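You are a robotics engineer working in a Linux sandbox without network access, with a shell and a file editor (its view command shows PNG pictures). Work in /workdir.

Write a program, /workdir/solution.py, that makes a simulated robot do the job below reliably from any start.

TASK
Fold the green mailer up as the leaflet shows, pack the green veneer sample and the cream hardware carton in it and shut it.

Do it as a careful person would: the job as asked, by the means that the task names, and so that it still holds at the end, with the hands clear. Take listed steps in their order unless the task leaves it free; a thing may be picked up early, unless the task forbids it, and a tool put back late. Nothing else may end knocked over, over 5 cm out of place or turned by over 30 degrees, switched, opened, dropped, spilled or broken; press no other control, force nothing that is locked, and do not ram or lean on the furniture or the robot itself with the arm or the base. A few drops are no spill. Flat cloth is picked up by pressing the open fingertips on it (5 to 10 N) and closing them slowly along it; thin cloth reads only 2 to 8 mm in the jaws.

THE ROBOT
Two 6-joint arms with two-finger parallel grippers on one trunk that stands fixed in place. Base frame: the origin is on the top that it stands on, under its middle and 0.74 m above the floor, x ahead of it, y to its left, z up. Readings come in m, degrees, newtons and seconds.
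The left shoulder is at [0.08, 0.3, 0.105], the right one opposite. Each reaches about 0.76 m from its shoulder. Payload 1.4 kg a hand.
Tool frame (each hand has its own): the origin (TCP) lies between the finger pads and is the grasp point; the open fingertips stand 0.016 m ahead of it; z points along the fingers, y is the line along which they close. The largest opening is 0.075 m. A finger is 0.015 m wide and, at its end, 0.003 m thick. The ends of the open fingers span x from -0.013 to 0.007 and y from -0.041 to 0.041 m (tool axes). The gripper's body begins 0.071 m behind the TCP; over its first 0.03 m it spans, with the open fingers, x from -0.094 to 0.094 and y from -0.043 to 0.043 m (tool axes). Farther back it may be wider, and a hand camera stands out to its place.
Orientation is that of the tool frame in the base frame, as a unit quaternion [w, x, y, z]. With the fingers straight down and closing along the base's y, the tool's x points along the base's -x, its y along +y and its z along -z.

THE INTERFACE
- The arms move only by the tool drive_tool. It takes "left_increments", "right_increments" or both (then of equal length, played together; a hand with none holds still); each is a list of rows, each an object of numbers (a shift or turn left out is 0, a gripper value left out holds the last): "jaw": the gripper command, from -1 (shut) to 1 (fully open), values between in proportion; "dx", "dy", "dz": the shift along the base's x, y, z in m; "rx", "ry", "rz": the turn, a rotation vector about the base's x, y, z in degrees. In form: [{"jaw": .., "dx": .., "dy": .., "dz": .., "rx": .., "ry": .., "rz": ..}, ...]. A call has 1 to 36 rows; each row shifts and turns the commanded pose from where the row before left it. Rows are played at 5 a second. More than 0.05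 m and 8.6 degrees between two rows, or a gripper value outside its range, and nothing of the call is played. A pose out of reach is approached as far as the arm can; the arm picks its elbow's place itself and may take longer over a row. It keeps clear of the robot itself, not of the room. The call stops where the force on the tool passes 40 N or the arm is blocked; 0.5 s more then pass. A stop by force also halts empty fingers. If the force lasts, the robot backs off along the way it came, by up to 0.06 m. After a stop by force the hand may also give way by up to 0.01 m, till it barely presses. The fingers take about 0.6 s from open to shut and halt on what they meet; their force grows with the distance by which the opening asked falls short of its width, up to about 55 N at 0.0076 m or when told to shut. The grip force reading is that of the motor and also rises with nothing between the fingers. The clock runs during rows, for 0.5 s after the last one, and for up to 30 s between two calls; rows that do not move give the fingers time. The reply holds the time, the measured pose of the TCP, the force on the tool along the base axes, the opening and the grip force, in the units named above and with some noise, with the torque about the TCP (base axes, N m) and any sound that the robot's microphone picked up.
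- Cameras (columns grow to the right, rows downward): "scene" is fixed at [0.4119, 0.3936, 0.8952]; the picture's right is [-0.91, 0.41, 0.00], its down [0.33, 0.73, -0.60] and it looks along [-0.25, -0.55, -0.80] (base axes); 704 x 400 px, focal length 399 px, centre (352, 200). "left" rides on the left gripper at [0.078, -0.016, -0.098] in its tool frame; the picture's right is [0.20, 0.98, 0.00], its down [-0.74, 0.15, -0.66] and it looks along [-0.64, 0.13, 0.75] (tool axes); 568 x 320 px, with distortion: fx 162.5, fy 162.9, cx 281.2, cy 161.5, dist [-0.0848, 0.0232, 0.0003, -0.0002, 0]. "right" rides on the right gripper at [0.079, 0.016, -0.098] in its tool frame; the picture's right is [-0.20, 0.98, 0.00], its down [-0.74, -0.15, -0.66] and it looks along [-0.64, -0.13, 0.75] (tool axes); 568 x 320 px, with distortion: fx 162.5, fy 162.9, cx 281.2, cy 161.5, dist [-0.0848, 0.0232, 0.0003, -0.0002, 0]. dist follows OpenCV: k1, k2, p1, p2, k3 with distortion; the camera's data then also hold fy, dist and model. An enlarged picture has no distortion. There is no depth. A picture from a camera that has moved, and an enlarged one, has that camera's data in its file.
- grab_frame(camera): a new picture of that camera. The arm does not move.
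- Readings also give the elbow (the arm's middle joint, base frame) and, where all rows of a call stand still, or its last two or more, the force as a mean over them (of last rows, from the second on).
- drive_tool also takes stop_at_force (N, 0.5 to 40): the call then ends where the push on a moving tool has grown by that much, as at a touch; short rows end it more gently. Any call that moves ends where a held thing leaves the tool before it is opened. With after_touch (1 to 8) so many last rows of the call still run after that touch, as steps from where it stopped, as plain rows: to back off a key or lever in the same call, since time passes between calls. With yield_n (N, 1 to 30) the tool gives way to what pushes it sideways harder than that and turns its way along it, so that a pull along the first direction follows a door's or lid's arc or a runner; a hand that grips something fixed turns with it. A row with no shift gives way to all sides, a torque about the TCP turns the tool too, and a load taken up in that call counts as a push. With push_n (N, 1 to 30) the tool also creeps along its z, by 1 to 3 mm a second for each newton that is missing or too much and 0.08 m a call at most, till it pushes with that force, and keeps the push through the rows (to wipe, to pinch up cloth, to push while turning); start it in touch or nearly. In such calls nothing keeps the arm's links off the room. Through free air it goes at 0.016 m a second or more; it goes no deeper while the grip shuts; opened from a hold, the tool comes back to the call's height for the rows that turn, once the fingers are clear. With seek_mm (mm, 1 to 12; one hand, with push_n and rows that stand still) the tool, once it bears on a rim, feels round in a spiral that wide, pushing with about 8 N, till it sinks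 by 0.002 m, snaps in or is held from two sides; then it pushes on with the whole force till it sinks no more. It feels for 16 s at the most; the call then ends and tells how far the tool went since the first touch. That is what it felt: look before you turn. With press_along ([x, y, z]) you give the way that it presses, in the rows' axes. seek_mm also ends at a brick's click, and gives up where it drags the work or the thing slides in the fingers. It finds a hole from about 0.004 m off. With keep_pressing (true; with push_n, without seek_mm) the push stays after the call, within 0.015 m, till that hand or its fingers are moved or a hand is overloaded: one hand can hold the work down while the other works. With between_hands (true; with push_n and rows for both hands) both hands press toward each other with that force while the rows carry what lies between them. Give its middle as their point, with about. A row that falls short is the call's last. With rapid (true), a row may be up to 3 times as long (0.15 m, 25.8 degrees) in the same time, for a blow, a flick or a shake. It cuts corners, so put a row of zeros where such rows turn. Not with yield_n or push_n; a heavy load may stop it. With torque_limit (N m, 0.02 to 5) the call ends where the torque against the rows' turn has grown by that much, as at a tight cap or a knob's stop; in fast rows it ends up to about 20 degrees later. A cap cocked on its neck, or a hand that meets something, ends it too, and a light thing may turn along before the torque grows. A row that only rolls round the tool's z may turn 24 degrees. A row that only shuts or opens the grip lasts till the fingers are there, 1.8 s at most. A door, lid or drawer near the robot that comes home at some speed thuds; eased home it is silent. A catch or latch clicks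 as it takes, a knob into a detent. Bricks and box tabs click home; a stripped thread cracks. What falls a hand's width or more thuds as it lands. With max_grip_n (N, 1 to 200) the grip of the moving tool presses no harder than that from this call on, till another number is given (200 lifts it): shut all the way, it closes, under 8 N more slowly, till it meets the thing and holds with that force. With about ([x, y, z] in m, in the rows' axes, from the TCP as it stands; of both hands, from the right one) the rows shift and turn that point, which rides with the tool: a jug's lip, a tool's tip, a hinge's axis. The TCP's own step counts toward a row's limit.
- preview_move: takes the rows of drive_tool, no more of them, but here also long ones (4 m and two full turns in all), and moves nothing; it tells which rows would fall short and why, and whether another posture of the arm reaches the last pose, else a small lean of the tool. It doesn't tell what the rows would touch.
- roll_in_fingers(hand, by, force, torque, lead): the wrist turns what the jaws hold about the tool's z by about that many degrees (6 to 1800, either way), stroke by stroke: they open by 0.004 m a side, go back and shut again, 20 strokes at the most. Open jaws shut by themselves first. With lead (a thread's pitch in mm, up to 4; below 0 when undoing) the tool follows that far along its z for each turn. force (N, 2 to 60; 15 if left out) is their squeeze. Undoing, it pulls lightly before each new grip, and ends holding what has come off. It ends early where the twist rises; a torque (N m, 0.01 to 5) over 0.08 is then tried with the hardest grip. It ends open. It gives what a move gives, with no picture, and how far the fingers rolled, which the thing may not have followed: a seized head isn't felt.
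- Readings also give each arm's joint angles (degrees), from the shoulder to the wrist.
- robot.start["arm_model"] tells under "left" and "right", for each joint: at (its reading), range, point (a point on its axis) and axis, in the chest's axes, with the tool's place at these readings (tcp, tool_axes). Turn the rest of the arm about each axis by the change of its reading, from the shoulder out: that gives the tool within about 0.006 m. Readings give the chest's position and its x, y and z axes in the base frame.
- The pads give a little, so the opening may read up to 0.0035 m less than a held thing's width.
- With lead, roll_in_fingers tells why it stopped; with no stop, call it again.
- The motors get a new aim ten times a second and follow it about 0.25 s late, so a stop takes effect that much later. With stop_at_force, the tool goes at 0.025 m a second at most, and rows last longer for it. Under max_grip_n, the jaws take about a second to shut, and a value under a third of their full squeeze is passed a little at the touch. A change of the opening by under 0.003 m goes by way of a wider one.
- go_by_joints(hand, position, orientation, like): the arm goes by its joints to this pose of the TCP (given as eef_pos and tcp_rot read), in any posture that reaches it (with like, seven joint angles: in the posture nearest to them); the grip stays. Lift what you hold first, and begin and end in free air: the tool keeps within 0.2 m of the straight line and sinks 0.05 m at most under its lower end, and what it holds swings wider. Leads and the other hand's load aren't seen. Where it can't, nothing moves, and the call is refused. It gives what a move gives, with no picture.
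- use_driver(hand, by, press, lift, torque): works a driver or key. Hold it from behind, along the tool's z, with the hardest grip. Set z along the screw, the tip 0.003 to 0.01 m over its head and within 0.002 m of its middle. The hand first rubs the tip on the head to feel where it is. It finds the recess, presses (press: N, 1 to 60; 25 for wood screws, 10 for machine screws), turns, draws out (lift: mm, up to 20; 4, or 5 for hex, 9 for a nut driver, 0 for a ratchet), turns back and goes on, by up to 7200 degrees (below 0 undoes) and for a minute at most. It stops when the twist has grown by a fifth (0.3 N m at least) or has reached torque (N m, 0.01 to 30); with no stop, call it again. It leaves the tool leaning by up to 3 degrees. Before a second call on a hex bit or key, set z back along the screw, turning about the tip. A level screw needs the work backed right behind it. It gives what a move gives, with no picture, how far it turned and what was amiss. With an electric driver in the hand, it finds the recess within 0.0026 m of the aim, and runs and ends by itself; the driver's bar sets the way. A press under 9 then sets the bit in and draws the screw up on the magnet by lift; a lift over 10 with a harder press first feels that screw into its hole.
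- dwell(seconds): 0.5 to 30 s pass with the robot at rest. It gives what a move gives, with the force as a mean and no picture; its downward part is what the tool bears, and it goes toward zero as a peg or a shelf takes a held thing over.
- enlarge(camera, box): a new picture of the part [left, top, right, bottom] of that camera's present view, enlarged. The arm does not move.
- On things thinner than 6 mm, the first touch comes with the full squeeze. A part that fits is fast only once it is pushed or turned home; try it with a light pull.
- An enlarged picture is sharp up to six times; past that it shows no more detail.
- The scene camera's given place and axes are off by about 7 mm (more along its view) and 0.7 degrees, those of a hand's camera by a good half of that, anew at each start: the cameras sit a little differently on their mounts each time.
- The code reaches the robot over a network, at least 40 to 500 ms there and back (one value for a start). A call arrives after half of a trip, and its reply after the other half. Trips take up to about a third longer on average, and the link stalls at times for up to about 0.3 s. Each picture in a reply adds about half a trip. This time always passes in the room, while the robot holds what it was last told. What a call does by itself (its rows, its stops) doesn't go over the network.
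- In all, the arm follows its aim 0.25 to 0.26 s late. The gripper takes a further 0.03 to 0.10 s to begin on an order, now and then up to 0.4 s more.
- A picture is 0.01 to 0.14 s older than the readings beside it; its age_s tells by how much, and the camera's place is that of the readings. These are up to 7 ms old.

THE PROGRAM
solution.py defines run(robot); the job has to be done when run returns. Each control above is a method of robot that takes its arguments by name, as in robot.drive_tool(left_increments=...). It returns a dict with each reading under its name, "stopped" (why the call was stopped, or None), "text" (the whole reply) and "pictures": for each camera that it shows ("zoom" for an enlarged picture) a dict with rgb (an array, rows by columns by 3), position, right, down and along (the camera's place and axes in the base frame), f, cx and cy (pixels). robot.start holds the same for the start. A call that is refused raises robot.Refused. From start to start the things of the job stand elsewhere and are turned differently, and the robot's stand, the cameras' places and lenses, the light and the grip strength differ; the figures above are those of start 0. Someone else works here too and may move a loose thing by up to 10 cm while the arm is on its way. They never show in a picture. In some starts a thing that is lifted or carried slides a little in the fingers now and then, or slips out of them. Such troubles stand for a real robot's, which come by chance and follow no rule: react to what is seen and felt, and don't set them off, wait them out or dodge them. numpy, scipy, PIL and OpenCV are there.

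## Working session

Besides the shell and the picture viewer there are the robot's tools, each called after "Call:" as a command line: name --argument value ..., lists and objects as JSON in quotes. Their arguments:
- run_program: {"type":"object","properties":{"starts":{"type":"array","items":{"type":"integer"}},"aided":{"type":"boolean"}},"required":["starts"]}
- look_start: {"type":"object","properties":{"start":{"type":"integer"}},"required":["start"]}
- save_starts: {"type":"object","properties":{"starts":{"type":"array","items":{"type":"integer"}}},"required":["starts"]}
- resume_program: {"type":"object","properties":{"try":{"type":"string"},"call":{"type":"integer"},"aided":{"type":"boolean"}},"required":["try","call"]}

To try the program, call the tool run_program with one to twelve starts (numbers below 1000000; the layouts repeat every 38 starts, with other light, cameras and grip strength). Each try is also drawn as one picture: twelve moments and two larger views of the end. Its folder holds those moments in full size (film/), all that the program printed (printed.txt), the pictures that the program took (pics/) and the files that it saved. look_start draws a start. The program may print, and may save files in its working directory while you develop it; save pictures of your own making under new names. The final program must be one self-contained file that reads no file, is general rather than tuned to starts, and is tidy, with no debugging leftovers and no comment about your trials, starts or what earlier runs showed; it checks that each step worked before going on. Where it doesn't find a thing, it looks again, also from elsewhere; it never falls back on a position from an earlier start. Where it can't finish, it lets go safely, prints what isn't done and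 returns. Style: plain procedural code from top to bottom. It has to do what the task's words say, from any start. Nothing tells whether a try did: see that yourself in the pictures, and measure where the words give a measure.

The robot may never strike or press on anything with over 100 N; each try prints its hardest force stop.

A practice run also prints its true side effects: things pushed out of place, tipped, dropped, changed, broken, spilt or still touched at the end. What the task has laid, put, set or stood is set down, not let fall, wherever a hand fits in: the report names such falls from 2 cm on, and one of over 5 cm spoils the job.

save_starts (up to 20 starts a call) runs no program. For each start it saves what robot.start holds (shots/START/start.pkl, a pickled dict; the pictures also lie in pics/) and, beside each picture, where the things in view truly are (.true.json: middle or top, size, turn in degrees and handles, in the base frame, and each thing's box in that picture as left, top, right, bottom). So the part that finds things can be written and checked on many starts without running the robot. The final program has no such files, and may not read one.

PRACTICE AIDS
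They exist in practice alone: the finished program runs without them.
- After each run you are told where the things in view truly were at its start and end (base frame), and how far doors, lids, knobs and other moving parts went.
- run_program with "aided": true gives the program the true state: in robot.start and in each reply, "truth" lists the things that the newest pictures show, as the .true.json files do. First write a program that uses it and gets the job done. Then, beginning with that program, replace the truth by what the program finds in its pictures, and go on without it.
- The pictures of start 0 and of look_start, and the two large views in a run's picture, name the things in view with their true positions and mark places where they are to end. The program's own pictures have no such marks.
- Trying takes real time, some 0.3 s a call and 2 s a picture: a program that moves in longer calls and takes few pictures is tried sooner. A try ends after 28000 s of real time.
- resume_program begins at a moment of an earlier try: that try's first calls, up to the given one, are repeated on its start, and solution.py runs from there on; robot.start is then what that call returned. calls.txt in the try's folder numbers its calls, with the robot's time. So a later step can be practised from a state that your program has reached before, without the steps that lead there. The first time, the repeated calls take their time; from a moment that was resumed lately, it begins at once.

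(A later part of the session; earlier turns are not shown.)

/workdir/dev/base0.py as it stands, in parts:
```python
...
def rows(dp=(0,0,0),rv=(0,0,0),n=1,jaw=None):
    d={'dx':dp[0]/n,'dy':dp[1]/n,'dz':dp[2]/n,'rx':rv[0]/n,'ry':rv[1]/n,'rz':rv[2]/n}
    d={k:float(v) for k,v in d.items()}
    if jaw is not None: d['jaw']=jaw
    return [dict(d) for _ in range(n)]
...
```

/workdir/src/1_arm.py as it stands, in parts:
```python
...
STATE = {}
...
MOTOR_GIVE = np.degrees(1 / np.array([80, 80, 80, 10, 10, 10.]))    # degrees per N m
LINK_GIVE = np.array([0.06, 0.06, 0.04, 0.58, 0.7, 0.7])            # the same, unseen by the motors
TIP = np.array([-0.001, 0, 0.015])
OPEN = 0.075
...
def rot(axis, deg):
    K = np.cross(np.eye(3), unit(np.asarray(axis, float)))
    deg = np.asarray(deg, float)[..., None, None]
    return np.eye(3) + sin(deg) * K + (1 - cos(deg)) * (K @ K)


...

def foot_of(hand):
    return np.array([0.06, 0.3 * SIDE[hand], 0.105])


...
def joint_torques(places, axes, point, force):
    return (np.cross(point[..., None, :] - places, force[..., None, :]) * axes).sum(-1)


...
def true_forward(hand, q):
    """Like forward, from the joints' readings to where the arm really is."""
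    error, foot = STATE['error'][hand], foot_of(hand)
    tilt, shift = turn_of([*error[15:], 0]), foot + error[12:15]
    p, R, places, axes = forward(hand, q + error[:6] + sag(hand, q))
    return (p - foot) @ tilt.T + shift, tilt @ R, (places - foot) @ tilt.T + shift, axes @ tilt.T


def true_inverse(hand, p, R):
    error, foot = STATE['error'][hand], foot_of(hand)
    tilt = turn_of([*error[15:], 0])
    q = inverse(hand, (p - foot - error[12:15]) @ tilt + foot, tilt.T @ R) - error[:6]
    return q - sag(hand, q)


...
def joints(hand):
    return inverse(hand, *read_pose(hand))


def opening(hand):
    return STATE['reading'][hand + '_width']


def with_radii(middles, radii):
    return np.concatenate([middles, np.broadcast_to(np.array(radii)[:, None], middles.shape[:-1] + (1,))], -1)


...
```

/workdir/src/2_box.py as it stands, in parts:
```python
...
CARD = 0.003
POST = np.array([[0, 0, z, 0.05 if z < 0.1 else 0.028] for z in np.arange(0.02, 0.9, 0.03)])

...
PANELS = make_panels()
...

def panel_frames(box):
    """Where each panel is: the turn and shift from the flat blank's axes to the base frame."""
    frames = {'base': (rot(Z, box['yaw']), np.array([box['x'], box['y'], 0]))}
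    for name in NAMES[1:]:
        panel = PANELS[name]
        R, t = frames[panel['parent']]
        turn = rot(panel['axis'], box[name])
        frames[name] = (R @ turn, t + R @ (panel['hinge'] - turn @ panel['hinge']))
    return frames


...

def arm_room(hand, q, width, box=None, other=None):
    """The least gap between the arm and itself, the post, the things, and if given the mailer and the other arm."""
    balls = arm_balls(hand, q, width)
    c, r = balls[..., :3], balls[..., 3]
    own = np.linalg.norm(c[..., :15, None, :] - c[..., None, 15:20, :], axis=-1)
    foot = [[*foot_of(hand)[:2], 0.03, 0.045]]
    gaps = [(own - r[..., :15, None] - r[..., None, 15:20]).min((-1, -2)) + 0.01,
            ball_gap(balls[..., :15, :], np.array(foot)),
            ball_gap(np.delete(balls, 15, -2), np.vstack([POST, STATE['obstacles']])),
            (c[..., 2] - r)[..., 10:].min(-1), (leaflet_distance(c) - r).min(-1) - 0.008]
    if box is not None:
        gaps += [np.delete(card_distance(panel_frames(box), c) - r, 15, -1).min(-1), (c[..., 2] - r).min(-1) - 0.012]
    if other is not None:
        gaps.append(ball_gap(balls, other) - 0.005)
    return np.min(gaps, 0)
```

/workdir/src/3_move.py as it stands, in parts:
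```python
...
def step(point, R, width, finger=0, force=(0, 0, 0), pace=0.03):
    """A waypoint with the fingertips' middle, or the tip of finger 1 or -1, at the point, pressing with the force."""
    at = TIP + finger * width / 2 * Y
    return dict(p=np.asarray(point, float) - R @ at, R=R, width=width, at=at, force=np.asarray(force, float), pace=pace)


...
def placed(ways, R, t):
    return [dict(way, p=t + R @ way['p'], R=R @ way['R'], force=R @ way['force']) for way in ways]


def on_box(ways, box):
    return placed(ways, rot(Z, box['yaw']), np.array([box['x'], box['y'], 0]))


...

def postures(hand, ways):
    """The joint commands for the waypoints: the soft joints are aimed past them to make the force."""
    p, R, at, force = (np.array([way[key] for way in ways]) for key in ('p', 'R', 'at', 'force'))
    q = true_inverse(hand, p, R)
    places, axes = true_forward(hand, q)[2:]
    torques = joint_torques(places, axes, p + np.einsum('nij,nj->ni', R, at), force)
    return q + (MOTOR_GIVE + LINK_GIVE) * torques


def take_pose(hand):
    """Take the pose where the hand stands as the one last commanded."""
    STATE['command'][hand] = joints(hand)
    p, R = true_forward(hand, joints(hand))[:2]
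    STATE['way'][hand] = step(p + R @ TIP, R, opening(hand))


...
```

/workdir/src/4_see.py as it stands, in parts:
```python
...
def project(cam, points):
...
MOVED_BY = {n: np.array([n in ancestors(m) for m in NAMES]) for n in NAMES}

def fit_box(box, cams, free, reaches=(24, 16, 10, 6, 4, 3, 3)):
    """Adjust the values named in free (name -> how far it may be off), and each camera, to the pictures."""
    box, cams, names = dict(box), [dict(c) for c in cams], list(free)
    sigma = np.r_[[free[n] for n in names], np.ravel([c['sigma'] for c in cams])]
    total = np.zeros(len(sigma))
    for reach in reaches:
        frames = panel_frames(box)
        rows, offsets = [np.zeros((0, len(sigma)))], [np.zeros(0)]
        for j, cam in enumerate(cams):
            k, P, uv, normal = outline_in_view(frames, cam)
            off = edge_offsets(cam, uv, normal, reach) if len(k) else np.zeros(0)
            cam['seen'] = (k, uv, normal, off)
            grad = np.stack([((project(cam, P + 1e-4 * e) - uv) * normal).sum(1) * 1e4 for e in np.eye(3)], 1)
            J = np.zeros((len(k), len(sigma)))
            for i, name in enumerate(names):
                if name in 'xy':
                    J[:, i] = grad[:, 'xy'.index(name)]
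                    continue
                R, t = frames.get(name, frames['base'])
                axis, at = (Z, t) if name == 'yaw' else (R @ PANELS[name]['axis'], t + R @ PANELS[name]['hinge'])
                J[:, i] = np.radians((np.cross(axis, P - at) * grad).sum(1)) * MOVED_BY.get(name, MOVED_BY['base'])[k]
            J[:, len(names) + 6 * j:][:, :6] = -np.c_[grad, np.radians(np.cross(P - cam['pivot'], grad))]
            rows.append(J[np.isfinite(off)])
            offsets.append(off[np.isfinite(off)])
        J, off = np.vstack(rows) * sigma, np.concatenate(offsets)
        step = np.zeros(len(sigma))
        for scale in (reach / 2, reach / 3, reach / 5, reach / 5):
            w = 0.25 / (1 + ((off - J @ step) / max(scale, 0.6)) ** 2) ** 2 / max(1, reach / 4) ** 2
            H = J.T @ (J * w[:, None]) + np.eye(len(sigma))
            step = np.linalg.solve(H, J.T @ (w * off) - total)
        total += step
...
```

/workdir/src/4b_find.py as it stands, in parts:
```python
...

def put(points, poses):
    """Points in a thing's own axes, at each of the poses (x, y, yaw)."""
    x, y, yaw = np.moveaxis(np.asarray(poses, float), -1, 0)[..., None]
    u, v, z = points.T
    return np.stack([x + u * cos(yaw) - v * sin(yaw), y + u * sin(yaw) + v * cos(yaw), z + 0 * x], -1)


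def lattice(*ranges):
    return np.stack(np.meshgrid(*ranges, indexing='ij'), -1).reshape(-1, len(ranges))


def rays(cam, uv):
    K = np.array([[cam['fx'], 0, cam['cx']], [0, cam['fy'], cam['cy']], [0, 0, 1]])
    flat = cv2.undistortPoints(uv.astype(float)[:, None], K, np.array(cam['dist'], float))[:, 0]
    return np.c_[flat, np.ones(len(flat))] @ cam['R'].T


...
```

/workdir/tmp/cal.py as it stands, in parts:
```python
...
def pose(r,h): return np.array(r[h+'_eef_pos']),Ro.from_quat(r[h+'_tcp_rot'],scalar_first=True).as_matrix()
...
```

```bash
cd /workdir
cp -r src tmp/src_old && python3 - <<'E'
import re
p='/workdir/src/3_move.py'; s=open(p).read()
a=s.index('def postures'); b=s.index('def take_pose')
s=s[:a]+'''def pressing(hand, q, at, force):
    """The joint commands that make the force: the soft joints are aimed past their places."""
    p, R, places, axes = true_forward(hand, q)
    return q + (MOTOR_GIVE + LINK_GIVE) * joint_torques(places, axes, p + (R @ at[..., None])[..., 0], force)


def postures(hand, ways):
    p, R, at, force = (np.array([way[key] for way in ways]) for key in ('p', 'R', 'at', 'force'))
    return pressing(hand, true_inverse(hand, p, R), at, force)


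def way_at(hand, q, width=OPEN):
    p, R = true_forward(hand, q)[:2]
    return step(p + R @ TIP, R, width)


'''+s[b:]
s=s.replace('''    p, R = true_forward(hand, joints(hand))[:2]
    STATE['way'][hand] = step(p + R @ TIP, R, opening(hand))
''','''    STATE['way'][hand] = way_at(hand, joints(hand), opening(hand))
''')
s=s.replace('''def on_box(ways, box):
    return placed(ways, rot(Z, box['yaw']), np.array([box['x'], box['y'], 0]))
''','''def box_pose():
    return np.array([STATE['box'][key] for key in ('x', 'y', 'yaw')])


def at_pose(ways, pose):
    return placed(ways, rot(Z, pose[2]), np.array([*pose[:2], 0]))


def on_box(ways):
    return at_pose(ways, box_pose())
''')
open(p,'w').write(s)

p='/workdir/src/2_box.py'; s=open(p).read()
s=s.replace('''def panel_frames(box):''','''def lying_at(pose, box):
    return dict(box, x=pose[0], y=pose[1], yaw=pose[2])


def panel_frames(box):''')
s=s.replace('''POST = np''','''ITEMS = {'veneer sample': np.array([0.12, 0.052, 0.016]), 'hardware carton': np.array([0.095, 0.048, 0.017])}
POST = np''')
s=s.replace('''def arm_room(''','''def item_balls():
    """Balls that cover the items that lie on the table."""
    spots = lattice([-0.4, -0.13, 0.13, 0.4], [-0.27, 0.27], [0.2])
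    return np.vstack([np.zeros((0, 4))] + [with_radii(put(spots * ITEMS[name], pose), [0.018] * 8) for name, pose in STATE['items'].items()])


def arm_room(''').replace("STATE['obstacles']","item_balls()")
open(p,'w').write(s)

p='/workdir/src/4b_find.py'; s=open(p).read(); a=s.index('def put('); b=s.index('def rays('); moved=s[a:b]; open(p,'w').write(s[:a]+s[b:])
p='/workdir/src/1_arm.py'; s=open(p).read(); s=s.replace('def foot_of(',moved+'def foot_of('); open(p,'w').write(s)

p='/workdir/src/4_see.py'; s=open(p).read()
a=s.index("            grad = np.stack("); b=s.index("            rows.append(J[np.isfinite")
s=s[:a]+'''            J = np.zeros((len(k), len(sigma)))
            J[:, :len(names)], J[:, len(names) + 6 * j:][:, :6] = edge_motion(frames, cam, names, k, P, uv, normal)
'''+s[b:]
s=s.replace('def fit_box(','''def edge_motion(frames, cam, names, k, P, uv, normal):
    """How the outline moves along its normals in the picture with each named value, and with the camera's shift and turn."""
    grad = np.stack([((project(cam, P + 1e-4 * e) - uv) * normal).sum(1) * 1e4 for e in np.eye(3)], 1)
    J = np.zeros((len(k), len(names)))
    for i, name in enumerate(names):
        if name in 'xy':
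            J[:, i] = grad[:, 'xy'.index(name)]
            continue
        R, t = frames.get(name, frames['base'])
        axis, at = (Z, t) if name == 'yaw' else (R @ PANELS[name]['axis'], t + R @ PANELS[name]['hinge'])
        J[:, i] = np.radians((np.cross(axis, P - at) * grad).sum(1)) * MOVED_BY.get(name, MOVED_BY['base'])[k]
    return J, -np.c_[grad, np.radians(np.cross(P - cam['pivot'], grad))]


def fit_box(''')
open(p,'w').write(s)
E
grep -n "def main" -A22 runs/019_start26/solution.py | cut -c1-220 | head -40; grep -n "def run" -A18 runs/019_start26/solution.py | cut -c1-220 | head -30; grep -n "def pre" -A4 runs/044*/solution.py | tail -5; ./lg 44 | cut -c1-150; ./lg 46 | head -12| cut -c1-150; ./lg 22 | head -24 | cut -c1-150
```

```text
178:def main(robot):
179-    init(robot); G['B0']=box(); rng=np.random.default_rng(1); rec=[]; pickle.dump(rec,open('rec.pkl','wb'))
180-    park={h:np.array([-15,-25,105,70,90,0.]) for h in SIDE}
181-    for h in SIDE: go(h,tip(h)+0.03*Z-[0.03,0,0]); log(h,travel(h,park[h]))
182-    grab('scene','s'); zoom(W(0,0.05,0),0.26,'z')
183-    for h in SIDE:
184-        n=0
185-        for it in range(20000):
186-            p=W(*rng.uniform([-.22,-.15,.04],[.22,.2,.17])); R=frame(np.r_[rng.normal(size=2)*0.6,-1],np.r_[rng.normal(size=2),0]); q,m=ik(h,p,R)
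187-            if m<5 or R[2,2]>-0.5 or not 0.04<p[2]<0.17: continue
188-            cam=p+R@[0.078,0,-0.098]; al=R@[-0.64,0.13*SIDE[h],0.75]; d=W(0,0,0)-cam
189-            if al[2]>-0.45 or np.linalg.norm(d)>0.32 or d@al/np.linalg.norm(d)<0.8 or clear(h,q)<0.02: continue
190-            if not travel(h,q,jaw=float(rng.choice([-1,1]))): continue
191-            r0={k:v for k,v in G['r'].items() if k not in('pictures','truth')}
192-            G['r']=robot.dwell(seconds=0.5)
193-            grab(h,f'{h}{n}'); rec.append((h,q,G['dq'],r0,len(G['pics'])-1)); n+=1
194-            if n==14: break
195-        travel(h,park[h])
196-    pickle.dump(rec,open('rec.pkl','wb')); log(len(rec))
174:def run(robot):
175-    try: main(robot)
176-    except SystemExit: log('ABORT')
177-    finally: done()
178-def main(robot):
179-    init(robot); G['B0']=box(); rng=np.random.default_rng(1); rec=[]; pickle.dump(rec,open('rec.pkl','wb'))
180-    park={h:np.array([-15,-25,105,70,90,0.]) for h in SIDE}
181-    for h in SIDE: go(h,tip(h)+0.03*Z-[0.03,0,0]); log(h,travel(h,park[h]))
182-    grab('scene','s'); zoom(W(0,0.05,0),0.26,'z')
183-    for h in SIDE:
184-        n=0
185-        for it in range(20000):
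186-            p=W(*rng.uniform([-.22,-.15,.04],[.22,.2,.17])); R=frame(np.r_[rng.normal(size=2)*0.6,-1],np.r_[rng.normal(size=2),0]); q,m=ik(h,p,R)
187-            if m<5 or R[2,2]>-0.5 or not 0.04<p[2]<0.17: continue
188-            cam=p+R@[0.078,0,-0.098]; al=R@[-0.64,0.13*SIDE[h],0.75]; d=W(0,0,0)-cam
189-            if al[2]>-0.45 or np.linalg.norm(d)>0.32 or d@al/np.linalg.norm(d)<0.8 or clear(h,q)<0.02: continue
190-            if not travel(h,q,jaw=float(rng.choice([-1,1]))): continue
191-            r0={k:v for k,v in G['r'].items() if k not in('pictures','truth')}
192-            G['r']=robot.dwell(seconds=0.5)
946:def pre(h):
947-    lift_flap(h); P=side_path(); up=under_flap((80,-8,58),45,(-2,0,0))
948-    move(h,at(h,P[4:6]+[under_flap((107,-8,72),45,(-1.5,0,0)),up,up])); look(); say('max',h); move(h,at(h,[under_flap((150,-8,58),45),under_flap((200,-8,90),45)])); look(); say('set')
949-def main(robot):
950-    resume(robot); unhold('left'); park('left'); look(); hold('right',70); shift('right',.255,-.005,-102,f=70); pre('left')
== 044_start26
#140 hold r err[4 -4 -4] rot[0 -1 1] F[-1 -2 12] w2.0 g60 M242,-20,-92 F=70 B=52 fe+=62 be+=57 fe-=63 be-=58 w-=26
#143 moved r err[3 -4 -1] rot[0 0 1] F[5 -1 13] w2.0 g60 M252,-5,-102 
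#149 down r err[2 -1 -1] rot[-1 0 0] F[3 -1 9] w2.0 g60 M252,-7,-103 F=55 o-=21 t-=9 i-=8
#151 max l err[0 2 8] rot[0 -2 0] F[-3 -1 1] w0.0 g42 M252,-7,-103 B=49 o-=107 i-=4 fe-=125 be-=119
#153 set M252,-7,-103 o-=52 t-=1 i-=1 fe-=67 be-=62
#155 C M251,-7,-103 F=70 o-=47 fe-=69
#157 C M252,-6,-103 F=80 o-=43 fe-=75
#159 C M252,-6,-103 F=88 fe-=83
#165 hold l err[-3 -8 -6] rot[-2 0 0] F[2 0 12] w2.0 g60 M251,-2,-103 F=67 fe-=67
#168 moved l err[-1 -6 -4] rot[-1 0 -1] F[3 3 8] w2.0 g60 M252,4,-76 F=65
#174 down l err[-2 -5 -3] rot[-2 0 0] F[1 0 9] w2.0 g60 M249,6,-75 F=55 o+=21 t+=9 i+=8
#176 max r err[-2 2 10] rot[0 2 0] F[2 0 4] w0.0 g41 M249,6,-75 o+=108 t+=10 i+=6 fe+=128 be+=120
#178 set M249,6,-75 B=48 o+=52 t+=1 i+=1 fe+=67 be+=62
#183 ehold l err[-1 -1 -1] rot[0 0 0] F[-2 0 8] w2.0 g60 M247,6,-76 F=61 fe-=84
#185 6 r err[-2 0 4] rot[0 1 1] F[0 1 -1] w71.7 g0 M248,6,-75 o+=89 fe+=89 be+=89
#188 7 r err[4 1 -3] rot[-1 -1 -1] F[5 0 4] w64.4 g0 M249,7,-75 F=87 o+=90 t+=24 i+=21 be+=93
#190 alone r err[3 0 -2] rot[-1 -1 0] F[2 0 4] w64.4 g1 M248,10,-75 F=86 i+=19 fe-=81
#193 ehold l err[0 0 1] rot[0 0 0] F[0 0 9] w2.0 g61 M248,11,-75 F=84 B=51 fe-=79 be-=84
#195 back up l err[3 -3 -1] rot[-1 0 0] F[-1 1 11] w2.0 g60 M248,11,-75 B=88 be+=90
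#198 shut [91 -16 12] [100 -16 12] w8.7 g53 [-2 0 0] o90 t72 i108 F82 B88
 ! 202 stopped in row 10 (right hand): the held thing left the tool; the commanded pose is now the measured one
 ! 205 heard: click, click
#206 seated r err[0 -1 -3] rot[-1 0 0] F[-1 -1 -1] w30.3 g0 M253,10,-72 F=91 t+=94 i+=86 o-=39 fe-=87 be-=83
#208 free M245,14,-74 
== 046_start26
#213 hold r err[-1 5 -1] rot[0 0 0] F[0 3 11] w2.0 g60 M252,18,-74 tilt1 F=88 B=87 o+=90 t+=94 i+=86 fe+=90 be+=90 o-=39 fe-=83 be-=81 w-=26
#216 moved r err[0 -1 -2] rot[0 0 1] F[-2 0 7] w2.0 g60 M255,-1,-103 
#219 flat M255,-1,-103 B=85 L=-2 be-=79 w-=5
#222 6 [-104 -7 92] [-109 -73 64] w71.7 g0 [0 -1 0] o90 t2 i1 F88 B85
#225 shut [-90 -16 13] [-99 -16 12] w8.7 g60 [2 -1 1] o90 t72 i108 F88 B85
 ! 229 heard: click, click
#230 seated l err[0 -2 -1] rot[-1 0 0] F[0 0 0] w29.9 g0 M255,-2,-103 o-=90 t-=94 i-=85 fe-=90 be-=90
#233 moved r err[1 1 -2] rot[0 0 -1] F[0 1 8] w2.0 g60 M255,0,-92 
#236 wing l err[3 5 8] rot[1 -1 0] F[0 -1 -1] w0.0 g46 M255,0,-92 w-=1
#238 off M255,0,-92 w-=5
#244 hold l err[-1 2 0] rot[0 0 0] F[1 3 11] w2.0 g60 M262,-1,-91 tilt4 F=91
== 022_start26
#3 off M246,-18,49 
#5 top r err[1 4 -9] rot[2 -1 -1] F[0 -2 17] w51.7 g0 M247,-19,50 F=4
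#7 off M245,-18,50 
#9 top r err[1 1 -9] rot[1 0 -1] F[0 -3 17] w51.9 g0 M246,-18,50 
#11 off M244,-16,50 
#13 top r err[0 -1 -6] rot[1 0 -1] F[-1 -3 18] w55.6 g17 M245,-18,50 F=62
#15 off M244,-17,50 F=22
#17 top r err[1 1 -8] rot[2 -1 -1] F[-1 -3 16] w51.9 g0 M247,-19,50 F=83
#19 off M245,-17,50 F=41
#21 top r err[1 1 -9] rot[2 -1 -1] F[1 -2 16] w51.9 g0 M248,-20,50 F=85
#23 heel r err[1 -3 1] rot[-1 0 0] F[-1 0 14] w60.0 g0 M245,-17,50 F=40
#24 0.04 r err[1 -4 1] rot[0 0 0] F[-2 -1 14] w39.4 g1 M247,-18,50 F=49
#25 0.02 r err[2 -5 1] rot[0 -1 0] F[1 -1 14] w22.4 g2 M247,-19,50 F=68
#26 0.003 r err[1 -5 1] rot[0 -1 1] F[-2 0 15] w3.6 g9 M248,-19,50 F=87
#27 30 r err[0 2 3] rot[3 0 0] F[3 -2 8] w2.2 g60 M242,-16,49 tilt4 F=110 B=4
#28 58 r err[0 7 34] rot[4 0 0] F[2 2 24] w2.6 g60 M239,-13,49 tilt19 F=121 B=19
#30 open r err[-1 -1 0] rot[0 0 0] F[-1 0 0] w39.9 g0 M244,-18,49 tilt4 F=66 B=4
#33 parked M244,-18,49 tilt4 
left 27 27
#38 M223,-50,36 tilt2 B=2
#41 top l err[3 -3 -9] rot[-2 -1 0] F[1 5 13] w46.1 g0 M224,-50,36 tilt2 
#43 off M220,-51,36 tilt2 
#46 top l err[3 -2 -9] rot[-2 -1 0] F[0 6 14] w46.7 g0 M222,-51,36 tilt3 
```

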